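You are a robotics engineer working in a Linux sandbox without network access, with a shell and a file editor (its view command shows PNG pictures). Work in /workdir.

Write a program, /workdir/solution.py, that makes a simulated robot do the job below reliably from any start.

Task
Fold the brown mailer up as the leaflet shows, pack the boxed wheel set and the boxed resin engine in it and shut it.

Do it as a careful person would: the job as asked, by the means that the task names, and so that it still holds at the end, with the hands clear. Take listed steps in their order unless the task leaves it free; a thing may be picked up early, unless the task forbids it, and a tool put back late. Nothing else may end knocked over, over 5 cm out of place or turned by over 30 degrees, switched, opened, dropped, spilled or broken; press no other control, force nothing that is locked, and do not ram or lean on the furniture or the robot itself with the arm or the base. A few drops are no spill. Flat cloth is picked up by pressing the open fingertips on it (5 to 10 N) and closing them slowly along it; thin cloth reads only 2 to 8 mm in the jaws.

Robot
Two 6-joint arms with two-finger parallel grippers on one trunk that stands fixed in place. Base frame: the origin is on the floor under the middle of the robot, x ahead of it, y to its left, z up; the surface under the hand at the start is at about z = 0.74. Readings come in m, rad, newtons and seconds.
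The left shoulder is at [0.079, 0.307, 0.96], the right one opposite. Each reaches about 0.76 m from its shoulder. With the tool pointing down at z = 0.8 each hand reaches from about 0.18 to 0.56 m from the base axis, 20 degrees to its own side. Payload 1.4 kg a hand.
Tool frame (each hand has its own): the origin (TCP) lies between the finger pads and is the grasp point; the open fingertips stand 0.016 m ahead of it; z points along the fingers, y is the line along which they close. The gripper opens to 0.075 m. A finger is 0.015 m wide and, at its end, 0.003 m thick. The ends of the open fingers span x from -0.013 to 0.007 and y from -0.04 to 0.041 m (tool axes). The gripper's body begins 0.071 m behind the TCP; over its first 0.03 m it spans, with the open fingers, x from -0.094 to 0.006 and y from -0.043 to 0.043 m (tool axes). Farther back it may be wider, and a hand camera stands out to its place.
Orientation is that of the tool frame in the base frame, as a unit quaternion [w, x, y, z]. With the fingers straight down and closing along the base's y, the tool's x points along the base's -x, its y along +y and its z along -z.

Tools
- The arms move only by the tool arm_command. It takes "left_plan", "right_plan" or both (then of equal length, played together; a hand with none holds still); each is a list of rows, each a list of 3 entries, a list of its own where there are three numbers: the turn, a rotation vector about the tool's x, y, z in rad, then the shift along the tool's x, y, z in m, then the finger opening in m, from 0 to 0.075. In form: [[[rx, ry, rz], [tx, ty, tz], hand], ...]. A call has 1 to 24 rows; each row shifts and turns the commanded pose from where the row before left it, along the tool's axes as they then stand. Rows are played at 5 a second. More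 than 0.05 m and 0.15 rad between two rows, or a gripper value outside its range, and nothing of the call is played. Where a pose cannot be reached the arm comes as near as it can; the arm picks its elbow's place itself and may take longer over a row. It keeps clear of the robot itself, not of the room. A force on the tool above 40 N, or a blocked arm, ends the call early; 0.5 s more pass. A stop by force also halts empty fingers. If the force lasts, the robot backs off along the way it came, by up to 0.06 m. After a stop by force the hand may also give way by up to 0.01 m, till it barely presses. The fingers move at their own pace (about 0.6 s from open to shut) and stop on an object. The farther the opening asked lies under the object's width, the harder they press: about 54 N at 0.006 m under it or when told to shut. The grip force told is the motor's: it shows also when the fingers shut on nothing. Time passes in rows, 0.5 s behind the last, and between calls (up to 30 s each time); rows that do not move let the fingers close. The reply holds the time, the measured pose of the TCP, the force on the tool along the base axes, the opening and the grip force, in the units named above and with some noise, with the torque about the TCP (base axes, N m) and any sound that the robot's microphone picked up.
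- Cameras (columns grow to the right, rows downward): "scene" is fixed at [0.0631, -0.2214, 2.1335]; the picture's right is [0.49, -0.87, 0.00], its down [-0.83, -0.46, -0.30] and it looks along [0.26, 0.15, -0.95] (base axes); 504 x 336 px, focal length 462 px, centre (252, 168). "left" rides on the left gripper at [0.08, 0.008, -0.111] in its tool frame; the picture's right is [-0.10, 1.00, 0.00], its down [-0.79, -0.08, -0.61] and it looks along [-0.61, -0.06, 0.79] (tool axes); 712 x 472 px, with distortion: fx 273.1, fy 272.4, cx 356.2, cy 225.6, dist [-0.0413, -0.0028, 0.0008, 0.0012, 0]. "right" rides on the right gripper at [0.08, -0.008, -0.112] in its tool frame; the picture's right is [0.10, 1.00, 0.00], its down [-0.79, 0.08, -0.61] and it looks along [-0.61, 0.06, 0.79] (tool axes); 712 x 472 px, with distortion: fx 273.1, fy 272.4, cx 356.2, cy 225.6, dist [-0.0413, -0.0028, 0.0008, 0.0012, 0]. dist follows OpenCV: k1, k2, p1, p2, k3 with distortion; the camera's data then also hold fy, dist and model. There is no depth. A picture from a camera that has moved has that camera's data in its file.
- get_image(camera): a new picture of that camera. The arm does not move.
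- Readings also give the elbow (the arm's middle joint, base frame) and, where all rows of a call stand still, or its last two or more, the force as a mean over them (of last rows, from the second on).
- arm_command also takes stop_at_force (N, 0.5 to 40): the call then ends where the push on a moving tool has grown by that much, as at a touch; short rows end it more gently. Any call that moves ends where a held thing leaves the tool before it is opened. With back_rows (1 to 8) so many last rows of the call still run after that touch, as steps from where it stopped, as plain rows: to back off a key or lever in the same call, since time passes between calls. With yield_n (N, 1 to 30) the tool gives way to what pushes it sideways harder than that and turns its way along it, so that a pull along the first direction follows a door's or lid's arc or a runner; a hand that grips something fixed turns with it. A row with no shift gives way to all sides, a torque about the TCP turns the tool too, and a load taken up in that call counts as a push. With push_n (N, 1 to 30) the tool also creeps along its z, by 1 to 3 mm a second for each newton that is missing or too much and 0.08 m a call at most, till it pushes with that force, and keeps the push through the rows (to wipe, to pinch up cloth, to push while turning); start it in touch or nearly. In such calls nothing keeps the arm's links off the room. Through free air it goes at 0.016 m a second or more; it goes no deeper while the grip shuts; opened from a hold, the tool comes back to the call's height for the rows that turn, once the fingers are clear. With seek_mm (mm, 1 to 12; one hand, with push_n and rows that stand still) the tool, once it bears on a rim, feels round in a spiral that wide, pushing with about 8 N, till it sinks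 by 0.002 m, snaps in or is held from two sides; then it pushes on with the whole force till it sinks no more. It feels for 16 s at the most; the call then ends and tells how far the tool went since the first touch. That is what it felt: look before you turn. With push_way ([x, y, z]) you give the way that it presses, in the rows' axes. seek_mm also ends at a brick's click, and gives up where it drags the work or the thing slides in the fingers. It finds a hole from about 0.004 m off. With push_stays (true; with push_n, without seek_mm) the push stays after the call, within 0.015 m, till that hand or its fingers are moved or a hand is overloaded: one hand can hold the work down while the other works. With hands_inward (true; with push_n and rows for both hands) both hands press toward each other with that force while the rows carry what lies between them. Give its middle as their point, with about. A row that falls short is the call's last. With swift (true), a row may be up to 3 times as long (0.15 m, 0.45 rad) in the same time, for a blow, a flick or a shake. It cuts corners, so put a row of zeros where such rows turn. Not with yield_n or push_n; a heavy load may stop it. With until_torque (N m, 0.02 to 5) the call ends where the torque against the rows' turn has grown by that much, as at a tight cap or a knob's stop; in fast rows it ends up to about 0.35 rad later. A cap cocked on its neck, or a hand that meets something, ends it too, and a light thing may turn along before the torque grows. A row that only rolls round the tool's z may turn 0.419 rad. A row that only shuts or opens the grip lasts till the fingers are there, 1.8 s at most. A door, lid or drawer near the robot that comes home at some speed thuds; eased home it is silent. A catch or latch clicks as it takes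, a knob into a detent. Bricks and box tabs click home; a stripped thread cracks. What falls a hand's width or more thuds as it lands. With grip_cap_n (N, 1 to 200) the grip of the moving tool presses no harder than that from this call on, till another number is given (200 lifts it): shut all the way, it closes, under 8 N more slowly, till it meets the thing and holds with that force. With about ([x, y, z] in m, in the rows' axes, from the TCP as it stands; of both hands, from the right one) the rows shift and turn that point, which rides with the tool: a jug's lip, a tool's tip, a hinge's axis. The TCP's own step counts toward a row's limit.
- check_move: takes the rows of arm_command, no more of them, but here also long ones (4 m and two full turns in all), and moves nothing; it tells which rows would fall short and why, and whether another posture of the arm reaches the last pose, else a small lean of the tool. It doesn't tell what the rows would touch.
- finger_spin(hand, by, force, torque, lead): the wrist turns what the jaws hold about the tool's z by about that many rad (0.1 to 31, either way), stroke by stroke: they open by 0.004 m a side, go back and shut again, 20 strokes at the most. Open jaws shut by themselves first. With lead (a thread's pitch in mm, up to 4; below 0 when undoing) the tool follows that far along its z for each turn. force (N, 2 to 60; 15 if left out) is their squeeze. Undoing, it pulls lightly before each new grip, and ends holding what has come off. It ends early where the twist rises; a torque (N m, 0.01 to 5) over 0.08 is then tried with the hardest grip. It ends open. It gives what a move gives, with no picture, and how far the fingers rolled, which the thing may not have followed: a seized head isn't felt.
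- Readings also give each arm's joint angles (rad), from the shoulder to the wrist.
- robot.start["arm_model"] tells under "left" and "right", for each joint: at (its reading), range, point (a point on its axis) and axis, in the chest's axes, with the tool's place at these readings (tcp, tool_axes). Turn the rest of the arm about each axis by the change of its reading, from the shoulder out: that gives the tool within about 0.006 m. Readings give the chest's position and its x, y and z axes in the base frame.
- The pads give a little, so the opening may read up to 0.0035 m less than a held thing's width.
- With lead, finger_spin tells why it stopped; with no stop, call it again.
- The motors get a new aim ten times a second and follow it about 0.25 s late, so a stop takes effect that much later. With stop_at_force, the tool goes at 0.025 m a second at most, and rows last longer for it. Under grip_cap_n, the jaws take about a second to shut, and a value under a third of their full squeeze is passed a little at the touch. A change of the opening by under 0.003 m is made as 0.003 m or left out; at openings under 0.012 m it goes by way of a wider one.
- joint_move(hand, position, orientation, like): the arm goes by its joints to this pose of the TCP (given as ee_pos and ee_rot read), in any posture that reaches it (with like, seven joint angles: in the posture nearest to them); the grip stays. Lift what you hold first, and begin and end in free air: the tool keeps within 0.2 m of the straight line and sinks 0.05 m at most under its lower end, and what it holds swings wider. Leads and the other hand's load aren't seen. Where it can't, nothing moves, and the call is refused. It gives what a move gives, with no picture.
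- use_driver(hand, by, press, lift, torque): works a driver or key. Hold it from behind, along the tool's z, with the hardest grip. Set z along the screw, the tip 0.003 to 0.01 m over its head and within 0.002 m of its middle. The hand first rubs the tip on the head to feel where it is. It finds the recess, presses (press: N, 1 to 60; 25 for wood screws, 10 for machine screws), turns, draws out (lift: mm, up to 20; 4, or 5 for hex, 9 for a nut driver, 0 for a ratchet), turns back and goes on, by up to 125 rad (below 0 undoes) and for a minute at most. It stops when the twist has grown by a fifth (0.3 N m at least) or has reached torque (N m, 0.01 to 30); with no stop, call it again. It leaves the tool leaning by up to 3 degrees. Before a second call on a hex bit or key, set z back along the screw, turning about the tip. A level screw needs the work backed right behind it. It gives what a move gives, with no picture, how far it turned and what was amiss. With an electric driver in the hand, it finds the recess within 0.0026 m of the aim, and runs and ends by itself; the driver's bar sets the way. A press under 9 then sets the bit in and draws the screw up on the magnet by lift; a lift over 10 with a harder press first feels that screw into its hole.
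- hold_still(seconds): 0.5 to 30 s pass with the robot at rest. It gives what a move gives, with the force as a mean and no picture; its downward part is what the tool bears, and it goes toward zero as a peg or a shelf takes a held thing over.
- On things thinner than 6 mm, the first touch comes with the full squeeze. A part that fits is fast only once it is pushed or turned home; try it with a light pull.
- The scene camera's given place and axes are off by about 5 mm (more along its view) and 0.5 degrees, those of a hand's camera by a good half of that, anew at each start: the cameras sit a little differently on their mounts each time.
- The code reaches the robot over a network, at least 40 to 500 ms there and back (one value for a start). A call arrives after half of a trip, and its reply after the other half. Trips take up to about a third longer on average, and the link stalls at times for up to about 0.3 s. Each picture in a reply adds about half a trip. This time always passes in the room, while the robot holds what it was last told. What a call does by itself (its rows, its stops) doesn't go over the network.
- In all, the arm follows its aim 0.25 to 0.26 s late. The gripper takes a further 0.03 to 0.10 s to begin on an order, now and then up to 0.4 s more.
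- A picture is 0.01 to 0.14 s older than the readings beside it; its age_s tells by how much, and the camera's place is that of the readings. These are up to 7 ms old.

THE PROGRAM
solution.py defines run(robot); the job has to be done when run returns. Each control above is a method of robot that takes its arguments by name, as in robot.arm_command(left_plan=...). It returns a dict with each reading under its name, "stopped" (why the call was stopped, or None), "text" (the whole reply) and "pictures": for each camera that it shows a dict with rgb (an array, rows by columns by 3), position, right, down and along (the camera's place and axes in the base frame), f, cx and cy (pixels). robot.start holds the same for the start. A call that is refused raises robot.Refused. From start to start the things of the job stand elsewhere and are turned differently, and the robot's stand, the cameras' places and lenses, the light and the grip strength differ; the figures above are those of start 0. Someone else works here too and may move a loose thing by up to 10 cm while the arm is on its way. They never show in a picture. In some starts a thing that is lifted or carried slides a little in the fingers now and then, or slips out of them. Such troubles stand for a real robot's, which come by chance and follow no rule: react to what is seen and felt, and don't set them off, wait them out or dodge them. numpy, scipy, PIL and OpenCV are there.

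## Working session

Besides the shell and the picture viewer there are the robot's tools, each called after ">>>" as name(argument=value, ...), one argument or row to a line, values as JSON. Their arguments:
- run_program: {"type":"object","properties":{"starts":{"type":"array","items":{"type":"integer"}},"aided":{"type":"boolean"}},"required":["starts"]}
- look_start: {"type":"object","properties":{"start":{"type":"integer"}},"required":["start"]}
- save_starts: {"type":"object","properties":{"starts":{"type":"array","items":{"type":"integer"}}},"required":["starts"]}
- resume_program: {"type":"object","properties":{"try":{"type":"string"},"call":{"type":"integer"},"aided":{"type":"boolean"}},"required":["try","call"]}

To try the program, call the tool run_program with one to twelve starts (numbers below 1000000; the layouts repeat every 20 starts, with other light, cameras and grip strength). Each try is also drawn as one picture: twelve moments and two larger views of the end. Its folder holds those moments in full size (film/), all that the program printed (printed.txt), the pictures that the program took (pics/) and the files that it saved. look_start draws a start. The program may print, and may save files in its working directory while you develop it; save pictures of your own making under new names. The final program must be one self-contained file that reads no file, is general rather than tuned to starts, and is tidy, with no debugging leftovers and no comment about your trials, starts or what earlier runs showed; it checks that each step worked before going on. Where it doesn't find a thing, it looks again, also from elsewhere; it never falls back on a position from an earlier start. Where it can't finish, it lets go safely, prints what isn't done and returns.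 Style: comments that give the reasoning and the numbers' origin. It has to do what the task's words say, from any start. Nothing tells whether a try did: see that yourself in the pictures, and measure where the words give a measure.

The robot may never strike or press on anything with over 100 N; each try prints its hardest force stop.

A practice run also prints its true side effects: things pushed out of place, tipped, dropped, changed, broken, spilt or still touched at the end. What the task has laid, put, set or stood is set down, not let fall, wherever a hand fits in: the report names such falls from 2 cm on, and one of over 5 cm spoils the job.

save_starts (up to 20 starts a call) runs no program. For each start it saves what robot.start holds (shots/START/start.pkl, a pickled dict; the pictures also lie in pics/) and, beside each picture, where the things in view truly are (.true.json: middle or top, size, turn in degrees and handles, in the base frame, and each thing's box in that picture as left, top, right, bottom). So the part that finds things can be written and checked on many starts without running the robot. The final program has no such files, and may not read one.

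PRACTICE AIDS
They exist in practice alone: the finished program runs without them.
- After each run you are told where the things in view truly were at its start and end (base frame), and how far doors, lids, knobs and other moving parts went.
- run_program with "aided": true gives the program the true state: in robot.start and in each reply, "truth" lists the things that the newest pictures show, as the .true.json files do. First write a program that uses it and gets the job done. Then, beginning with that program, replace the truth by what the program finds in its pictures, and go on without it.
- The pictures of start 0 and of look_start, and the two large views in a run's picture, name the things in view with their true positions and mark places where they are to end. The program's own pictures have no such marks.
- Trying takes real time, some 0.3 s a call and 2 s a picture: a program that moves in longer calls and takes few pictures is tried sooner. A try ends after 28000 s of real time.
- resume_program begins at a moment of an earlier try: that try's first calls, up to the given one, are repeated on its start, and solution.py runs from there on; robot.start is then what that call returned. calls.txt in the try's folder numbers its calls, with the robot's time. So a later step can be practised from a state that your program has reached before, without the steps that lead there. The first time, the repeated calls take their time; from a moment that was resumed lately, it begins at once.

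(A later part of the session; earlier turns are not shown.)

```bash
cd /workdir && ls && ls src dev && wc -l src/* dev/*.py && ls -d runs/* 2>/dev/null | tail -5; ls | head -80
```

```text
dev
pics
runs
shots
solution.py
src
start0
v
dev:
d1.py
dbg.py
design.py
dry.py
e1.py
e2.py
fit1.pkl
fit1.py
fit2.py
fitk.py
fitkeep.py
fitkeep2.py
fric.py
handshape.py
harness.py
keep.pkl
keepfit.pkl
keepmodel.py
kin.py
layouts.py
layouts2.py
lib0.py
load.py
log.sh
mk.py
model0.py
show.py
t_cal.py
vis0.py
why.py
x1.py
x2.py

src:
a_geom.py
b_vision.py
c_rig.py
d_job.py
e_fold.py
  265 src/a_geom.py
  241 src/b_vision.py
  161 src/c_rig.py
   74 src/d_job.py
  103 src/e_fold.py
    9 dev/d1.py
   14 dev/dbg.py
   78 dev/design.py
   48 dev/dry.py
   21 dev/e1.py
   29 dev/e2.py
   18 dev/fit1.py
   34 dev/fit2.py
   21 dev/fitk.py
   41 dev/fitkeep.py
   17 dev/fitkeep2.py
   13 dev/fric.py
   17 dev/handshape.py
   93 dev/harness.py
    5 dev/keepmodel.py
   43 dev/kin.py
   19 dev/layouts.py
   12 dev/layouts2.py
   72 dev/lib0.py
    8 dev/load.py
   15 dev/mk.py
   65 dev/model0.py
   15 dev/show.py
   21 dev/t_cal.py
   18 dev/vis0.py
   11 dev/why.py
   21 dev/x1.py
   12 dev/x2.py
 1634 total
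runs/052_start16
runs/053_start16
runs/054_start16
runs/055_start16
runs/056_start16
dev
pics
runs
shots
solution.py
src
start0
v
```

```bash
cd /workdir && cat src/a_geom.py src/c_rig.py
```

```text
import itertools
import re
from typing import NamedTuple

import cv2
import numpy as np
from scipy.ndimage import gaussian_filter1d
from scipy.spatial.transform import Rotation

HANDS = ("left", "right")
SIDE = {"left": 1, "right": -1}
OTHER = {"left": "right", "right": "left"}
TABLE = 0.74                      # table top; the calibration refers each arm to it
DOWN = np.diag([-1.0, 1.0, -1.0])  # fingers straight down, closing along y
OPEN = 0.075
MM = 0.001
CAMERA = np.array([0.08, 0.0, -0.111])   # a hand camera's place in its tool frame


# --------------------------------------------------------------------------- geometry

def turn(vector):
    """Rotation matrix of a rotation vector."""
    return cv2.Rodrigues(np.asarray(vector, float))[0]


def rot(axis, degrees):
    return turn(np.eye(3)["xyz".index(axis)] * np.radians(degrees))


def rotvec(matrix):
    return Rotation.from_matrix(matrix).as_rotvec()


def unit(v):
    return v / (np.linalg.norm(v, axis=-1, keepdims=True) + 1e-12)


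def dot(a, b):
    return (a * b).sum(-1)


def read_pose(reply, hand):
    w, x, y, z = reply[hand + "_ee_rot"]
    return np.array(reply[hand + "_ee_pos"]), Rotation.from_quat([x, y, z, w]).as_matrix()


class Arm:
    """Kinematics of one arm, and a linear model of how its true pose differs from the read one."""

    JOINTS = [0, 1, 3, 4, 5, 6]   # the third of the seven readings is a dummy
    # Spread of the error terms: six joint zeros, sag of four joints, shift and tilt of the arm's foot.
    SPREAD = np.r_[np.radians([0.7, 1.0, 1.0, 3.5, 3.0, 3.0]), np.radians([0.5, 0.4, 0.6, 0.6]),
                   0.013, 0.011, 0.008, np.radians([0.8, 1.2])]
    STIFFNESS = np.array([80, 80, 80, 10, 10, 10])   # N m / rad: motor torque over the joint's lag
    DRAG = np.radians([0.17, 0.4, 0.35, 0.25, 0.25, 0.28])   # friction leaves a joint this far behind

    def __init__(self, model, chest):
        j = self.JOINTS
        self.q0 = np.array(model["at"])[j]
        self.limits = np.array(model["range"])[j]
        self.points = np.array(model["point"])[j] + chest
        self.axes = unit(np.array(model["axis"])[j])
        self.tcp = np.array(model["tcp"]) + chest
        self.tool = turn(rotvec(np.array(model["tool_axes"]).T))

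    def forward(self, q):
        """TCP, tool axes, and a point and the direction of each joint's axis."""
        R, t, points, axes = np.eye(3), np.zeros(3), [], []
        for point, axis, angle in zip(self.points, self.axes, q - self.q0):
            points.append(R @ point + t)
            axes.append(R @ axis)
            R = R @ turn(axis * angle)
            t = points[-1] - R @ point
        return R @ self.tcp + t, R @ self.tool, np.array(points), np.array(axes)

    def inverse(self, p, R, q):
        """Joint angles for a pose, starting from q, and by how much (m) they miss it."""
        low, high = (self.limits + [0.03, -0.03]).T
        for _ in range(30):
            p1, R1, points, axes = self.forward(q)
            miss = np.r_[p - p1, 0.2 * rotvec(R @ R1.T)]
            J = np.vstack([np.cross(axes, p1 - points).T, 0.2 * axes.T])
            J = J * np.where(J.T @ miss > 0, q < high, q > low)
            step = np.linalg.solve(J.T @ J + 1e-4 * np.eye(6), J.T @ miss)
            if np.abs(step).max() < 2e-4:
                break
            q = np.clip(q + step * min(1.0, 0.4 / np.abs(step).max()), low, high)
        return q, np.linalg.norm(miss)

    def jacobian(self, q, at):
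        """Shift of the point `at` and turn of the tool for each joint's turn."""
        _, _, points, axes = self.forward(q)
        return np.vstack([np.cross(axes, at - points).T, axes.T])

    def lead(self, q, at, force):
        """The joint angles to command so that the soft arm stands at q and pushes with `force` at `at`."""
        q = q + force @ self.jacobian(q, at)[:3] / self.STIFFNESS
        return np.clip(q, self.limits[:, 0] + 0.03, self.limits[:, 1] - 0.03)

    def error_basis(self, q, at):
        """Shift of the point `at` and turn of the tool for each error term."""
        _, R, points, axes = self.forward(q)
        J = self.jacobian(q, at)
        # A joint sags with the lever of the hand's weight, here as a share of the longest lever.
        lever = dot(axes, np.cross(points[5] - points, [0, 0, -1.0]))[1:5] / [0.45, 0.3, 0.11, 0.04]
        tilt = np.vstack([np.cross(np.eye(3)[:2], at - points[0]).T, np.eye(3)[:, :2]])
        return np.hstack([J, J[:, 1:5] * lever, np.eye(6)[:, :3], tilt])


# --------------------------------------------------------------------------- the mailer

# Mailer frame: origin on the table under the middle of the bottom, x toward the lid, y to the left.
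# Sizes in mm, as measured on the flat blank.
CARD = 2.8
HALF_X, HALF_Y, WALL = 56.5, 93.3, 63.0


def _panels():
    """name: (parent, point on the crease, its axis, outline); a fold counts positive inward."""
    def both(points):
        return points + [(x, -y) for x, y in points[::-1]]

    panels = {
        "bottom": (None, (0, 0), (0, 0), both([(-56.5, 93.3), (56.5, 93.3)])),
        "front": ("bottom", (-56.5, 0), (0, 1), both([(-119.4, 90), (-56.5, 90)])),
        "back": ("bottom", (56.5, 0), (0, -1), both([(56.5, 90), (119.4, 90)])),
        "lid": ("back", (119.4, 0), (0, -1), both([(119.4, 83), (229.2, 83)])),
        "flap": ("lid", (229.2, 0), (0, -1), both([(229.2, 82), (262, 82), (273, 79), (281, 71), (284, 60)])),
    }
    ear = [(58.5, 90), (58.5, 140), (62, 143.5), (100.5, 143.5), (114, 120), (117, 90)]
    wing = [(120.5, 83), (123, 99), (131, 112), (144, 124), (166, 139), (200, 139.5), (220, 83)]
    for hand, s in SIDE.items():
        for name, parent, y0, outline in (
                ("front ear", "front", 90, [(-x, y) for x, y in ear]),
                ("back ear", "back", 90, ear),
                ("outer", "bottom", 93.3, [(-56.5, 93.3), (-56.5, 156.3), (56.5, 156.3), (56.5, 93.3)]),
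                ("top", hand + " outer", 156.3, [(-54, 156.3), (-53.5, 163.1), (53.5, 163.1), (54, 156.3)]),
                ("inner", hand + " top", 163.1, [(-53.5, 163.1), (-50.5, 225), (50.5, 225), (53.5, 163.1)]),
                ("wing", "lid", 83, wing)):
            panels[f"{hand} {name}"] = (parent, (0, s * y0), (s, 0), [(x, s * y) for x, y in outline])
    return panels


PANELS = _panels()
NAMES = list(PANELS)


def panel_name(hand, name):
    """The full name of a panel; of a pair, the one on that hand's side."""
    name = name.replace("_", " ")
    return name if name in PANELS else f"{hand} {name}"


def _sides(name):
    """(start, end, outward normal) of each side of a panel's outline, in m."""
    corners = np.array([(x, y, 0) for x, y in PANELS[name][3]]) * MM
    for a, b in zip(corners, np.roll(corners, -1, 0)):
        normal = unit(np.cross(b - a, [0, 0, 1]))
        yield a, b, normal * np.sign(normal @ (a - corners.mean(0)))


def _marks():
    """Points every 4 mm along cut edges and creases: panel, place, outward normal, is-crease."""
    def on_crease(point, name):
        _, (x, y), axis, outline = PANELS[name]
        k = 1 if axis[0] else 0
        ends = [c[1 - k] for c in outline if c[k] == (x, y)[k]]
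        return abs(point[k] / MM - (x, y)[k]) < 0.1 and min(ends) - 8 < point[1 - k] / MM < max(ends) + 8

    rows = []
    for i, name in enumerate(NAMES):
        children = [n for n in NAMES if PANELS[n][0] == name]
        for a, b, normal in _sides(name):
            count = int(np.linalg.norm(b - a) / 0.004)
            for share in (np.arange(count if count > 1 else 0) + 0.5) / max(count, 1):
                point = a + (b - a) * share
                if not any(on_crease(point, child) for child in children):
                    rows.append((i, point, normal, i > 0 and on_crease(point, name)))
    return [np.array(column) for column in zip(*rows)]


MARK_PANEL, MARK_AT, MARK_NORMAL, MARK_CREASE = _marks()
BOUNDS = [np.array([np.r_[n, -n @ a] for a, _, n in _sides(name)]) for name in NAMES]


def _carried(name, by):
    return name is not None and (name == by or _carried(PANELS[name][0], by))


CARRIES = np.array([[_carried(name, by) for name in NAMES] for by in NAMES])


class Mailer:
    """state: x, y, yaw, then the fold angle (rad) of each panel but the bottom."""

    def __init__(self, x, y, yaw):
        self.state = np.r_[x, y, yaw, np.zeros(len(NAMES) - 1)]

    @staticmethod
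    def index(name):
        return 2 + NAMES.index(name)

    def __getitem__(self, name):
        return float(np.degrees(self.state[self.index(name)]))

    def __setitem__(self, name, degrees):
        self.state[self.index(name)] = np.radians(degrees)

    def moved(self, change):
        other = Mailer(0, 0, 0)
        other.state = self.state + change
        return other

    def folded(self, hand, **folds):
        other = self.moved(0)
        for name, degrees in folds.items():
            other[panel_name(hand, name)] = degrees
        return other

    @property
    def axes(self):
        return turn([0, 0, self.state[2]])

    @property
    def origin(self):
        return np.array([self.state[0], self.state[1], TABLE])

    def frames(self):
        """For each panel the turn and shift that take its flat mid-plane to the base frame."""
        Rs, ts = [self.axes], [self.origin + [0, 0, CARD / 2 * MM]]
        for name in NAMES[1:]:
            parent, point, axis, _ = PANELS[name]
            k, point = NAMES.index(parent), np.array([*point, 0]) * MM
            Rs.append(Rs[k] @ turn(np.array([*axis, 0]) * self.state[self.index(name)]))
            ts.append(ts[k] + Rs[k] @ point - Rs[-1] @ point)
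        return np.array(Rs), np.array(ts)

    def marks(self, eye):
        """The marks that no panel hides from `eye`: index, place, outward normal, face normal."""
        Rs, ts = self.frames()
        R = Rs[MARK_PANEL]
        at = np.einsum("nij,nj->ni", R, MARK_AT) + ts[MARK_PANEL]
        seen = np.ones(len(at), bool)
        for Rk, tk, bounds in zip(Rs, ts, BOUNDS):
            a, e = (at - tk) @ Rk, (eye - tk) @ Rk
            behind = a[:, 2] * np.sign(e[2]) < -0.001
            hit = a + (e - a) * (a[:, 2] / (a[:, 2] - e[2] + 1e-12))[:, None]
            seen &= ~(behind & (hit @ bounds[:, :3].T + bounds[:, 3] < 0.002).all(1))
        k = np.flatnonzero(seen)
        return k, at[k], np.einsum("nij,nj->ni", R[k], MARK_NORMAL[k]), R[k, :, 2]

    def motion(self, k, at):
        """How the marks k move with each entry of the state: (marks, state, 3)."""
        Rs, ts = self.frames()
        out = np.zeros((len(k), len(self.state), 3))
        out[:, 0, 0] = out[:, 1, 1] = 1
        out[:, 2] = np.cross([0, 0, 1], at - self.origin)
        for i, name in enumerate(NAMES[1:], 1):
            _, point, axis, _ = PANELS[name]
            pivot = Rs[i] @ [*point, 0] * MM + ts[i]
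            out[:, 2 + i] = np.cross(Rs[i] @ [*axis, 0], at - pivot) * CARRIES[i, MARK_PANEL[k]][:, None]
        return out


# --------------------------------------------------------------------------- moving

class Trouble(Exception):
    """A step did not work."""


class Pose(NamedTuple):
    """TCP, tool axes and opening of a hand, and the force (N) to push with at `contact` (tool frame)."""
    p: np.ndarray
    R: np.ndarray
    opening: float
    push: np.ndarray = np.zeros(3)
    contact: np.ndarray = np.zeros(3)

    def toward(self, other, share):
        """Part of the way to another pose, with the contact point going in a straight line."""
        p, _, opening, push, contact = (a + share * (b - a) for a, b in zip(self, other))
        R = self.R @ turn(share * rotvec(self.R.T @ other.R))
        return Pose(p + (self.R + share * (other.R - self.R) - R) @ contact, R, opening, push, contact)

    def rows_to(self, other, step):
        return max(np.linalg.norm(other.p - self.p) / step, abs(other.opening - self.opening) / (2 * step),
                   np.linalg.norm(rotvec(self.R.T @ other.R)) / min(0.13, 10 * step),
                   np.linalg.norm(other.push - self.push) / min(4, 700 * step))


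class Rig:
    """The two arms, moved by their true poses in the base frame."""

    # Corners of the hand in the tool frame: fingertips, palm and camera.
    OUTLINE = np.array([(x, s * y, z) for s in (-1, 1) for x, y, z in
                        ((4, 40, 16), (6, 55, -71), (-94, 55, -71), (105, 22, -102), (105, 22, -138))]) * MM

    def __init__(self, robot):
        self.robot, self.reading = robot, robot.start
        chest = np.array(robot.start["chest position"])
        self.arms = {h: Arm(robot.start["arm_model"][h], chest) for h in HANDS}
        self.calibration = Calibration(self.arms)
        self.command = {h: read_pose(robot.start, h) for h in HANDS}
        self.aim = {h: Pose(*self.command[h], OPEN) for h in HANDS}
        self.slack = {h: np.zeros(6) for h in HANDS}
        self.heard = []

    def joints(self, hand):
        return np.array(self.reading[hand + "_joint angles"])[Arm.JOINTS]

    def pose(self, hand):
        p, R = read_pose(self.reading, hand)
        shift, twist = self.calibration.error(hand, self.joints(hand))
        return Pose(p + shift, twist @ R, self.reading[hand + "_grip_width"])

    def force(self, hand):
        """The force with which the contact point pushes, from how far the soft joints are bent."""
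        arm, (p, R) = self.arms[hand], read_pose(self.reading, hand)
        q = arm.inverse(p, R, self.joints(hand))[0]
        bent = arm.inverse(*self.command[hand], q)[0] - q - self.slack[hand]
        return np.linalg.lstsq((arm.jacobian(q, p + R @ self.aim[hand].contact)[:3] / Arm.STIFFNESS).T, bent, rcond=None)[0]

    def look(self, camera):
        picture = self.robot.get_image(camera=camera)["pictures"][camera]
        if camera == "scene":
            return View(camera, picture)
        return View(camera, picture, self.joints(camera), read_pose(self.reading, camera))

    def ease(self, hand, poses):
        """Least room that the poses leave: degrees to a joint's end, or mm to the robot's own body."""
        arm, q, least = self.arms[hand], np.array([0, 0.2, 1.6, 1.3, 1.57, 0]), np.inf
        for p, R, opening, push, contact in poses:
            q, miss = arm.inverse(p, R, arm.inverse(p, R, q)[0])
            led = arm.lead(q, p + R @ contact, push)
            p, R, _, _ = arm.forward(led)
            ends = np.degrees(np.minimum(led - arm.limits[:, 0], arm.limits[:, 1] - led)) - [0, 0, 20, 0, 10, 0]
            x, _, z = (p + self.OUTLINE @ R.T).T
            body = np.where(z > 0.88, np.hypot(np.maximum(x - 0.15, 0), z - 0.88), x - 0.15) - 0.015
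            least = min(least, ends.min() - miss / MM, body.min() / MM)
        return least

    def solve(self, hand, pose, q):
        """The joint angles near q that truly put the hand at a pose, and by how much (m) they miss it."""
        for _ in range(2):
            shift, twist = self.calibration.error(hand, q)
            q, miss = self.arms[hand].inverse(pose.p - shift, twist.T @ pose.R, q)
        return q, miss

    def reaches(self, hand, pose):
        return self.solve(hand, pose, self.joints(hand))[1] < 0.001

    def plan(self, paths, step):
        """Commanded poses, row by row, that lead each hand through its poses; None if out of reach."""
        rows = {h: [] for h in paths}
        q, last = {h: self.joints(h) for h in paths}, dict(self.aim)
        slack = dict(self.slack)
        for goals in zip(*paths.values()):
            goals = dict(zip(paths, goals))
            count = 1 + int(max(last[h].rows_to(goal, step) for h, goal in goals.items()))
            for (h, goal), i in itertools.product(goals.items(), range(count)):
                p, R, opening, push, contact = last[h].toward(goal, (i + 1) / count)
                before = q[h]
                for _ in range(2):
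                    shift, twist = self.calibration.error(h, q[h])
                    q[h], miss = self.arms[h].inverse(p - shift, twist.T @ R, q[h])
                # Fast rows are in free air, where the nearest pose will do.
                if miss > (0.02 if step > 0.014 else 0.0015):
                    return None
                if rows[h]:
                    slack[h] = np.clip(slack[h] + 2 * (q[h] - before), -Arm.DRAG, Arm.DRAG)
                led = self.arms[h].lead(q[h] + slack[h], p - shift + R @ contact, push)
                rows[h].append(Pose(*self.arms[h].forward(led)[:2], opening))
            last.update(goals)
        self.slack = slack
        return rows

    def move(self, step=0.03, rest=0, squeeze=None, **paths):
        """Lead the named hands through a pose or a list of poses, by at most `step` m a row."""
        paths = {h: path if isinstance(path, list) else [path] for h, path in paths.items()}
        longest = max(map(len, paths.values()))
        paths = {h: path + path[-1:] * (longest - len(path)) for h, path in paths.items()}
        poses = self.plan(paths, step)
        if poses is None:
            raise Trouble("a pose is out of reach")
        self.aim.update({h: path[-1] for h, path in paths.items()})
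        self.play({h: rows + rows[-1:] * rest for h, rows in poses.items()}, squeeze)

    def sweep(self, most, step=0.01, **paths):
        """Move against a load: each leg pushes with the force felt on the last one, up to `most` N."""
        for goals in zip(*paths.values()):
            forces = {h: self.force(h) for h in paths}
            self.move(step, **{h: goal._replace(push=goal.push + forces[h] * min(1, most / (np.linalg.norm(forces[h]) + 1e-9)))
                               for h, goal in zip(paths, goals)})

    def play(self, poses, squeeze):
        """Send commanded poses, 24 to a call."""
        options = {"grip_cap_n": squeeze} if squeeze else {}
        while any(poses.values()):
            # After a stop the command starts again at the measured pose, so the way back may need several rows.
            now = {h: Pose(*self.command[h], poses[h][0].opening) for h in poses}
            count = int(max(now[h].rows_to(poses[h][0], 0.04) for h in poses))
            poses = {h: [now[h].toward(rows[0], (i + 1) / (count + 1)) for i in range(count)] + rows
                     for h, rows in poses.items()}
            plans = {h + "_plan": [self.row(h, *pose[:3]) for pose in rows[:24]] for h, rows in poses.items()}
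            self.reading, options = self.robot.arm_command(**plans, **options), {}
            stop = self.reading["stopped"] or next((key for key in self.reading if "out of reach" in key), None)
            if not stop:
                poses = {h: rows[24:] for h, rows in poses.items()}
                continue
            held = {h: Pose(*self.command[h], self.aim[h].opening) for h in HANDS}
            self.command = {h: read_pose(self.reading, h) for h in HANDS}
            # Card that swings between the fingers counts as a lost thing; that is no reason to give up.
            if "held thing left" not in stop:
                self.aim = {h: Pose(*self.pose(h)[:2], self.aim[h].opening) for h in HANDS}
                raise Trouble(f"a move ended early: {stop}")
            played = int(re.search(r"\d+", stop).group()) - 1
            left = max(map(len, poses.values())) - played
            poses = {h: poses[h][played:] if h in poses else [held[h]] * left for h in HANDS}

    def row(self, hand, p, R, opening):
        p0, R0 = self.command[hand]
        self.command[hand] = p, R
        return [rotvec(R0.T @ R).tolist(), (R0.T @ (p - p0)).tolist(), float(np.clip(opening, 0, OPEN))]
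```

```bash
cd /workdir && cat src/d_job.py src/e_fold.py dev/harness.py dev/mk.py dev/x1.py
```

```text
def pointing(azimuth, tilt=0, roll=0):
    """Tool axes with the fingers `tilt` degrees off straight down toward `azimuth`; unrolled, the camera trails."""
    return rot("z", azimuth) @ rot("y", -tilt) @ rot("z", roll) @ DOWN


def toward(dx, dy, camera):
    """Tool axes with the fingers slanting by dx and dy degrees toward x and y, and the camera at azimuth `camera`."""
    z = unit(np.array([*np.tan(np.radians([dx, dy])), -1]))
    return turn(unit(np.cross([0, 0, -1], z)) * np.arccos(-z[2])) @ rot("z", camera + 180) @ DOWN


def edgewise(azimuth, camera):
    """Tool axes with the fingers in a panel's plane toward `azimuth`, the camera to their left (1) or right (-1)."""
    return pointing(azimuth, 90, -90 * camera)


class Job:
    def __init__(self, robot):
        self.rig = Rig(robot)
        self.mailer = None

    def at(self, hand, point, R, opening=0, finger=0, push=(0, 0, 0)):
        """Pose with a fingertip (-1, 1, or 0 for midway) at `point`.

        All is in mm and the mailer's frame, written for the left hand and mirrored for the right."""
        mirror = np.array([1, SIDE[hand], 1])
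        axes = self.mailer.axes * mirror
        R, tip = axes @ R * mirror, np.array([4, finger * opening / 2, 16]) * mirror * MM
        return Pose(self.mailer.origin + axes @ point * MM - R @ tip, R, opening * MM, axes @ push, tip)

    def on(self, hand, panel, point, R, opening=0, finger=0, push=(0, 0, 0), **folds):
        """As `at`, for a place on the flat blank that is carried along by `panel` as the creases stand, or as `folds` say."""
        shape = self.mailer.folded(hand, **folds)
        carry, origin = (part[NAMES.index(panel_name(hand, panel))] for part in shape.frames())
        carry = carry @ shape.axes.T
        flat = self.at(hand, point, R, opening, finger, push)
        return flat._replace(p=origin + carry @ (flat.p - shape.origin), R=carry @ flat.R)

    def place(self, hand, panel, point, **folds):
        """Where a place on the flat blank gets to, in the terms of `at`."""
        pose = self.on(hand, panel, point, DOWN, **folds)
        return (pose.p + pose.R @ pose.contact - self.mailer.origin) @ self.mailer.axes * [1, SIDE[hand], 1] / MM

    def park(self, hand, opening=0):
        return Pose(np.array([0.3, SIDE[hand] * 0.42, 0.94]), rot("z", -SIDE[hand] * 30) @ rot("y", -10) @ DOWN, opening)

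    def calibrate(self):
        rig, cal = self.rig, self.rig.calibration
        rig.move(**{h: Pose(np.array([0.3, SIDE[h] * 0.2, 0.95]), rot("z", -SIDE[h] * 60) @ DOWN, OPEN) for h in HANDS})
        views = [rig.look(h) for h in HANDS]
        mounted = {v.name: cal.learn_mount(v) for v in views}
        rig.move(**{h: self.park(h) for h in HANDS})
        views.append(rig.look("scene"))
        found = sorted(((search_blank(v), v) for v in views), key=lambda f: -f[0][0])
        blank = Mailer(*found[0][0][1:])
        def learn(view):
            support, cal.x, cal.cov = cal.match(view, blank)
            self.mailer = blank.moved(np.r_[cal.x[cal.PLACE], np.zeros(16)])
            LOG(view.name, int(np.nansum(support)), np.isfinite(support).sum(), self.mailer.state[:3] * [1000, 1000, 57.3])
        for _, view in found:
            learn(view)
        for h in HANDS:
            for point, azimuth, tilt, roll in (((40, 140, 90), -90, 35, 0), ((30, 40, 150), -50, 15, 0), ((30, 0, 90), -30, 30, 50),
                                               ((60, 0, 70), -50, 5, 0), ((0, 0, 80), -60, 30, -70), ((20, 100, 60), -70, 5, -30)):
                try:
                    rig.move(**{h: self.at(h, point, pointing(azimuth, tilt, roll), 0 if mounted[h] else 75)})
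                except Trouble:
                    LOG('skip', h, point)
                    continue
                view = rig.look(h)
                mounted[h] = mounted[h] or cal.learn_mount(view)
                learn(view)
            rig.move(**{h: self.park(h)})
        LOG(mounted)

    def glide(self, **paths):
        self.rig.move(step=0.03, **paths)

    def press(self, hand, point, R, force, opening=75, finger=0, above=60):
        """Come down on the card and bear on it."""
        self.glide(**{hand: [self.at(hand, (*point, z), R, opening, finger) for z in (above, 14)]})
        self.rig.move(step=0.005, rest=1, **{hand: [self.at(hand, (*point, 1), R, opening, finger, (0, 0, -f)) for f in (0, force)]})

    def lift(self, *hands, by=0.06):
        rig = self.rig
        free = {h: Pose(*rig.pose(h)[:2], rig.aim[h].opening) for h in hands}
        rig.move(step=0.02, **{h: [pose._replace(p=pose.p + [0, 0, z]) for z in (0.004, by)] for h, pose in free.items()})

    def drag(self, hand, goal, x=40):
        rig = self.rig
        R = pointing(0, 10)
        self.press(hand, (x, 0), R, 10)
        held = rig.pose(hand)
        before = self.mailer.moved(0)
        self.mailer.state[:3] = goal
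        way = np.r_[unit(self.mailer.state[:2] - before.state[:2]), 0]
        end = self.at(hand, (x, 0, 1), R, 75, 0, (0, 0, -10))
        rig.move(step=0.012, rest=2, **{hand: end._replace(push=end.push + 3 * way)})
        now = rig.pose(hand)
        spin = rotvec(now.R @ held.R.T)[2]
        tips = [pose.p + pose.R @ end.contact for pose in (held, now)]
        self.mailer.state[:3] = *(tips[1] + turn([0, 0, spin]) @ (before.origin - tips[0]))[:2], before.state[2] + spin
        self.lift(hand)

    def tip_up(self, hand, point, outward, R, width, lean=48):
        """Bear on the card at `point` beside a crease, pinch the panel's far edge, about `width` away, and tip it up.

        Returns the width of the pinch: a panel that already stands steeply slides up the closing finger."""
        rig = self.rig
        outward = np.array([*outward, 0])
        finger = -np.sign(R[:, 1] @ outward)

        def pose(degrees, opening, force, z=1, shared=False, under=0):
            p = self.at(hand, (*point, z), turn(np.cross(outward, [0, 0, 1]) * np.radians(degrees)) @ R, opening, finger, (0, 0, -force))
            return p._replace(opening=max(opening - under, 0) * MM, contact=p.contact * [1, 0.6 if shared else 1, 1])

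        self.glide(**{hand: [pose(-2, 75, 0, z) for z in (70, 15)]})
        rig.move(step=0.004, rest=1, **{hand: [pose(-2, 75, 0), pose(-2, 75, 15, shared=True)]})
        while True:
            rig.move(step=0.005, rest=3, squeeze=9, **{hand: pose(-2, width, 15, shared=True, under=8)})
            felt = rig.pose(hand).opening / MM
            if width <= 10 or rig.reading[hand + "_grasp_force"] > 5 and felt > width - 6:
                break
            width = max(10, width - (8 if width > 45 else 16))
        rig.move(step=0.001, **{hand: pose(1, felt, 15, under=10)})
        while lean > 10 and not rig.reaches(hand, pose(lean + 2, felt, 15)):
            lean -= 3
        rig.move(step=0.008, rest=15 if felt < 25 else 3, **{hand: pose(lean, felt, 15, under=12)})
        rig.move(step=0.01, squeeze=200, **{hand: [pose(lean / 2, max(felt, 20), 12), pose(0, 75, 6)]})
        self.lift(hand, by=0.07)
        return felt

    def take(self, hand, panel, point, R, opening=30, away=0.04):
        """Slide the open fingers over a panel and grip it by its faces."""
        rig = self.rig
        pose = self.on(hand, panel, (*point, 0), R, opening)
        near = pose._replace(p=pose.p - away * pose.R[:, 2])
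        self.glide(**{hand: [near._replace(p=near.p + [0, 0, 0.05]), near]})
        rig.move(step=0.008, **{hand: pose})
        rig.move(step=0.005, rest=2, squeeze=200, **{hand: pose._replace(opening=0)})

    def bend(self, hand, panel, point, R, stages, down=5, rest=1):
        """Lead a gripped panel through the given fold angles, bearing down so that the bottom stays on the table."""
        path = []
        for folds in stages:
            change = self.mailer.folded(hand, **folds).state - self.mailer.state
            count = 1 + int(np.degrees(np.abs(change).max()) / 15)
            for _ in range(count):
                self.mailer = self.mailer.moved(change / count)
                path.append(self.on(hand, panel, (*point, 0), R, push=(0, 0, -down)))
        self.rig.move(step=0.01, rest=rest, **{hand: path})

    def leave(self, hand, away=0.04, opening=0.03):
        """Open and draw back along the fingers, then up."""
        rig = self.rig
        pose = Pose(*rig.pose(hand)[:2], opening)
        rig.move(step=0.008, rest=1, **{hand: pose})
        pose = pose._replace(p=pose.p - away * pose.R[:, 2])
        rig.move(step=0.015, **{hand: [pose, pose._replace(p=pose.p + [0, 0, 0.05])]})

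    def side_pose(self, hand, tip, lean=55, opening=0, force=0):
        return self.at(hand, tip, rot("x", -lean) @ pointing(0, 24), opening, -1, (0, 0, -force))

    def pinching(self, hand, outer, top, inner, force=0, x=-5):
        folds = dict(outer=outer, top=top, inner=inner)
        over = top + inner
        tip = self.place(hand, "inner", (x, 206, -np.interp(over, (60, 130), (4.4, 1.4))), **folds)
        if outer < 80:
            return self.side_pose(hand, tip, 55, 50 * (outer > 30))
        foot = self.place(hand, "outer", (x, np.interp(over, (90, 180), (132, 116)), -1.4), **folds)
        _, across, up = (foot - tip) * [1, 1, -1]
        return self.side_pose(hand, tip, np.degrees(np.arctan2(up, across)), np.hypot(up, across), force)

    def erect(self, hand, wall):
        grip = {"front": ("front ear", (-90, 122), edgewise(-8, -1)), "back": ("back ear", (90, 127), edgewise(-130, -1))}[wall]
        self.take(hand, *grip, 40, 0.045)
        self.bend(hand, *grip, [{wall: 90, wall + "_ear": 88}], down=5)
# ---- development harness
import pickle, base64, time, traceback
np.set_printoptions(precision=1,suppress=True,linewidth=220)
SHORT={'front wall':'F','back wall':'B','lid':'L','tuck flap':'T'}
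LONG={'front wall':'front','back wall':'back','lid':'lid','tuck flap':'flap'}
for _h in HANDS:
    for _a,_b,_c in(('front ear','fe','front ear'),('back ear','be','back ear'),('outer wall','o','outer'),('wall top','t','top'),('inner wall','i','inner'),('lid wing','w','wing')):
        SHORT[_h+' '+_a]=_h[0]+_b; LONG[_h+' '+_a]=_h+' '+_c
class Spy:
    def __init__(s,robot,n=0):
        s._r=robot; s.start=robot.start; s.Refused=robot.Refused; s.n=n; s.log=[]; s.truth=robot.start.get('truth'); s.rig=None; s.job=None; s.verbose=False; s.prev={}
    def true_mailer(s):
        return s.prev
    def changes(s):
        out=[]
        for t in s.truth or []:
            n=t['name']
            if n=='brown mailer': k,v='M',(round(t['centre'][0]*1000),round(t['centre'][1]*1000),round(t['centre'][2]*1000-741),round(t['yaw']+90),t['tilt'])
            elif n.startswith('boxed'): k,v=n[6:11],(round(t['centre'][0]*1000),round(t['centre'][1]*1000),round(t['centre'][2]*1000-749),round(t['yaw']),t['tilt'])
            elif 'now' in t and n[13:] in SHORT: k,v=SHORT[n[13:]],round(t['now'])
            else: continue
            if s.prev.get(k,0)!=v: out.append(f'{k}={v}'.replace(' ',''))
            s.prev[k]=v
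        T={t['name'][13:]:t for t in s.truth or []}
        for k,wall,sg in(('B','back',1),('F','front',-1)):
            ears=[T[n] for n in T if n.endswith(wall+' ear')]
            if wall+' wall' not in T and ears and 'M' in s.prev:
                M=s.prev['M']; t=ears[0]; c=rot('z',M[3]).T@(np.array(t['centre'])*1000-[M[0],M[1],741+M[2]])
                if len(ears)>1: c2=rot('z',M[3]).T@(np.array(ears[1]['centre'])*1000-[M[0],M[1],741+M[2]])
                a=lambda c,t:np.degrees(np.arctan2(c[2],sg*c[0]-56.5)-np.arctan2(25*np.sin(np.radians(t['now'])),30))
                v=round(a(c,t) if len(ears)<2 else (a(c,t)+a(c2,ears[1]))/2)
                if abs(v-s.prev.get(k,0))>4: out.append(f'{k}~{v}'); s.prev[k]=v
        return ' '.join(out)
    def __getattr__(s,name):
        def call(**kw):
            r=getattr(s._r,name)(**kw); s.n+=1; s.truth=r.get('truth')
            ex={k:v for k,v in r.items() if not k.startswith(('left_','right_','chest','text','time','truth','pictures','taken','stops so','stopped in')) and 'joints allow' not in k and v}
            ch=s.changes(); msg=''
            e=dict(n=s.n,name=name,r={k:v for k,v in r.items() if k!='pictures'},true=dict(s.prev))
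            if name=='get_image':
                e.update(cam=kw['camera'],pic=r['pictures'][kw['camera']],reading={k:v for k,v in s.rig.reading.items() if k!='pictures'},x=s.rig.calibration.x.copy()); msg='pic '+kw['camera']
                if getattr(s.job,'mailer',None) is not None: e['state']=s.job.mailer.state.copy()
            elif 'left_ee_pos' in r and s.rig:
                s.rig.reading=r; m=getattr(s.job,'mailer',None)
                for h in HANDS:
                    if h+'_plan' in kw and m is not None:
                        p,R,g,*_=s.rig.pose(h); f=lambda v:','.join('%.0f'%x for x in v); mir=np.array([1,SIDE[h],1])
                        tips=[m.axes.T@(p+R@[0.004,k*SIDE[h]*g/2,0.016]-m.origin)*1000*mir for k in((-1,1) if g>0.006 else (0,))]
                        msg+=' %s %s F%s%s'%(h[0].upper(),'|'.join(map(f,tips)),','.join('%.1f'%x for x in m.axes.T@s.rig.force(h)*mir),' g%.0f/%.0f'%(g*1000,r[h+'_grasp_force']) if g>0.0005 else '')
                msg=msg.replace(', ',',')
                e['poses']={h:tuple(s.rig.pose(h)) for h in HANDS}; e['cmd']=dict(s.rig.command); e['aim']={h:tuple(a) for h,a in s.rig.aim.items()}
                if m is not None: e['state']=m.state.copy()
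            s.log.append(e)
            if s.verbose or ex: LOG(s.n,msg,ch,ex or '')
            return r
        return call
_lines=[]
def LOG(*a): _lines.append(' '.join(str(x) for x in a))
def ckpt(job,name):
    spy=job.rig.robot; job.rig.robot=None
    def st(o):
        if isinstance(o,(Rig,Calibration,Arm,Mailer)): return ('__obj__',type(o).__name__,st(o.__dict__))
        if isinstance(o,Pose): return tuple(o)
        if isinstance(o,dict): return {k:st(v) for k,v in o.items() if k!='pictures'}
        return o
    pickle.dump((spy.n,spy.prev,st(job.__dict__)),open(f'ck_{name}.pkl','wb')); job.rig.robot=spy
    LOG('CKPT',name,spy.n)
def restore(o):
    if isinstance(o,tuple) and len(o)==3 and isinstance(o[0],str) and o[0]=='__obj__':
        x=object.__new__(globals()[o[1]]); x.__dict__.update(restore(o[2]))
        if o[1]=='Rig': x.__dict__.setdefault('slack',{h:np.zeros(6) for h in HANDS})
        return x
    if isinstance(o,dict): return {k:restore(v) for k,v in o.items()}
    return o
def run(robot):
    if STATE:
        n,prev,d=pickle.loads(base64.b64decode(STATE)); spy=Spy(robot,n); spy.prev=prev
        job=object.__new__(Job); job.__dict__.update(restore(d)); job.rig.robot=spy; job.rig.aim={h:Pose(*a) for h,a in job.rig.aim.items()}
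    else:
        spy=Spy(robot); job=Job(spy)
    spy.rig=job.rig; spy.job=job
    try: experiment(job,spy)
    except Exception as x: LOG([(f.name,f.line[:60]) for f in traceback.extract_tb(x.__traceback__)[1:]],repr(x)); print('EXC')
    ckpt(job,'end')
    pickle.dump(spy.log,open('log.pkl','wb')); open('log.txt','w').write('\n'.join(_lines)+'\n')
def thing(spy,name):
    t=[t for t in spy.truth if t['name']==name]; return t[0] if t else None
def sync(job,spy):
    m=np.array(spy.prev['M'],float); m=np.array([m[0]/1000,m[1]/1000,np.radians(m[3])])
    if not hasattr(job,'off'): job.off=job.mailer.state[:3]-m
    job.mailer.state[:3]=m+job.off
    for k,v in SHORT.items():
        if v in spy.prev: job.mailer[LONG[k]]=spy.prev[v]
# mk.py x1 [RUN CKPT [CALL]]: CALL moves the checkpoint's arm state to that call of the same run
import sys,glob,base64,pickle
import numpy as np
src=''.join(open(f).read() for f in sorted(glob.glob('/workdir/src/*.py')))
st=''
if len(sys.argv)>2:
    d=sorted(glob.glob(f'/workdir/runs/{sys.argv[2]}{"" if "_" in sys.argv[2] else "_*"}'))[-1]; b=open(f'{d}/ck_{sys.argv[3]}.pkl','rb').read()
    if len(sys.argv)>4:
        _,_,J=pickle.loads(b); n=int(sys.argv[4]); L=pickle.load(open(d+'/log.pkl','rb')); e=[e for e in L if e['n']<=n and 'cmd' in e][-1]; R=J['rig'][2]
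        R['reading']=e['r']; R['command']=e['cmd']; R['aim']=e.get('aim') or {h:(*e['poses'][h][:2],0 if e['r'][h+'_grasp_force']>3 else e['poses'][h][2]) for h in e['poses']}
        if 'state' in e: J['mailer'][2]['state']=e['state']
        b=pickle.dumps((n,e['true'],J))
    st=base64.b64encode(b).decode(); print(d,pickle.loads(b)[0])
out=src+'\n'+open('/workdir/dev/harness.py').read()+f'\nSTATE={st!r}\n'+open('/workdir/dev/'+sys.argv[1]+'.py').read()
compile(out,'solution.py','exec'); open('/workdir/solution.py','w').write(out)
def experiment(job,spy):
    rig=job.rig; at=job.at; h,o='left','right'
    spy.verbose=True; sync(job,spy)
    def P(x,z,w,tilt=50,f=0):
        p=at(h,(x,90-max(w-10,0)/2,z),pointing(0,tilt),w,0,(0,0,-f))
        return p._replace(contact=np.array([0.006,0,-0.071])) if f else p
    rig.move(step=0.006,**{h:P(5,12,22)}); sync(job,spy)
    job.erect(o,'back'); sync(job,spy)
    rig.move(step=0.008,**{h:[P(20,25,24),P(43,17,24)]})
    rig.move(step=0.004,rest=6,squeeze=3,**{h:P(40,17,0)}); sync(job,spy)
    job.leave(o,0.005,0.04); sync(job,spy)
    g=("front ear", (-90, 125), edgewise(18, -1))
    job.take(o,*g,40,0.045); job.bend(o,*g,[dict(front=90,front_ear=80)],down=12); sync(job,spy)
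    ckpt(job,'both')
    for f in(4,10,16):
        rig.move(step=0.004,rest=4,**{h:P(40,8,0,50,f)})
    rig.look(h); ckpt(job,'pressed')
    rig.move(step=0.004,rest=5,**{h:P(40,8,13,50,16)})
    rig.move(step=0.004,rest=5,squeeze=200,**{h:P(40,8,0,50,16)})
    rig.move(step=0.006,**{h:P(40,16,25)})
    rig.look(h)
```

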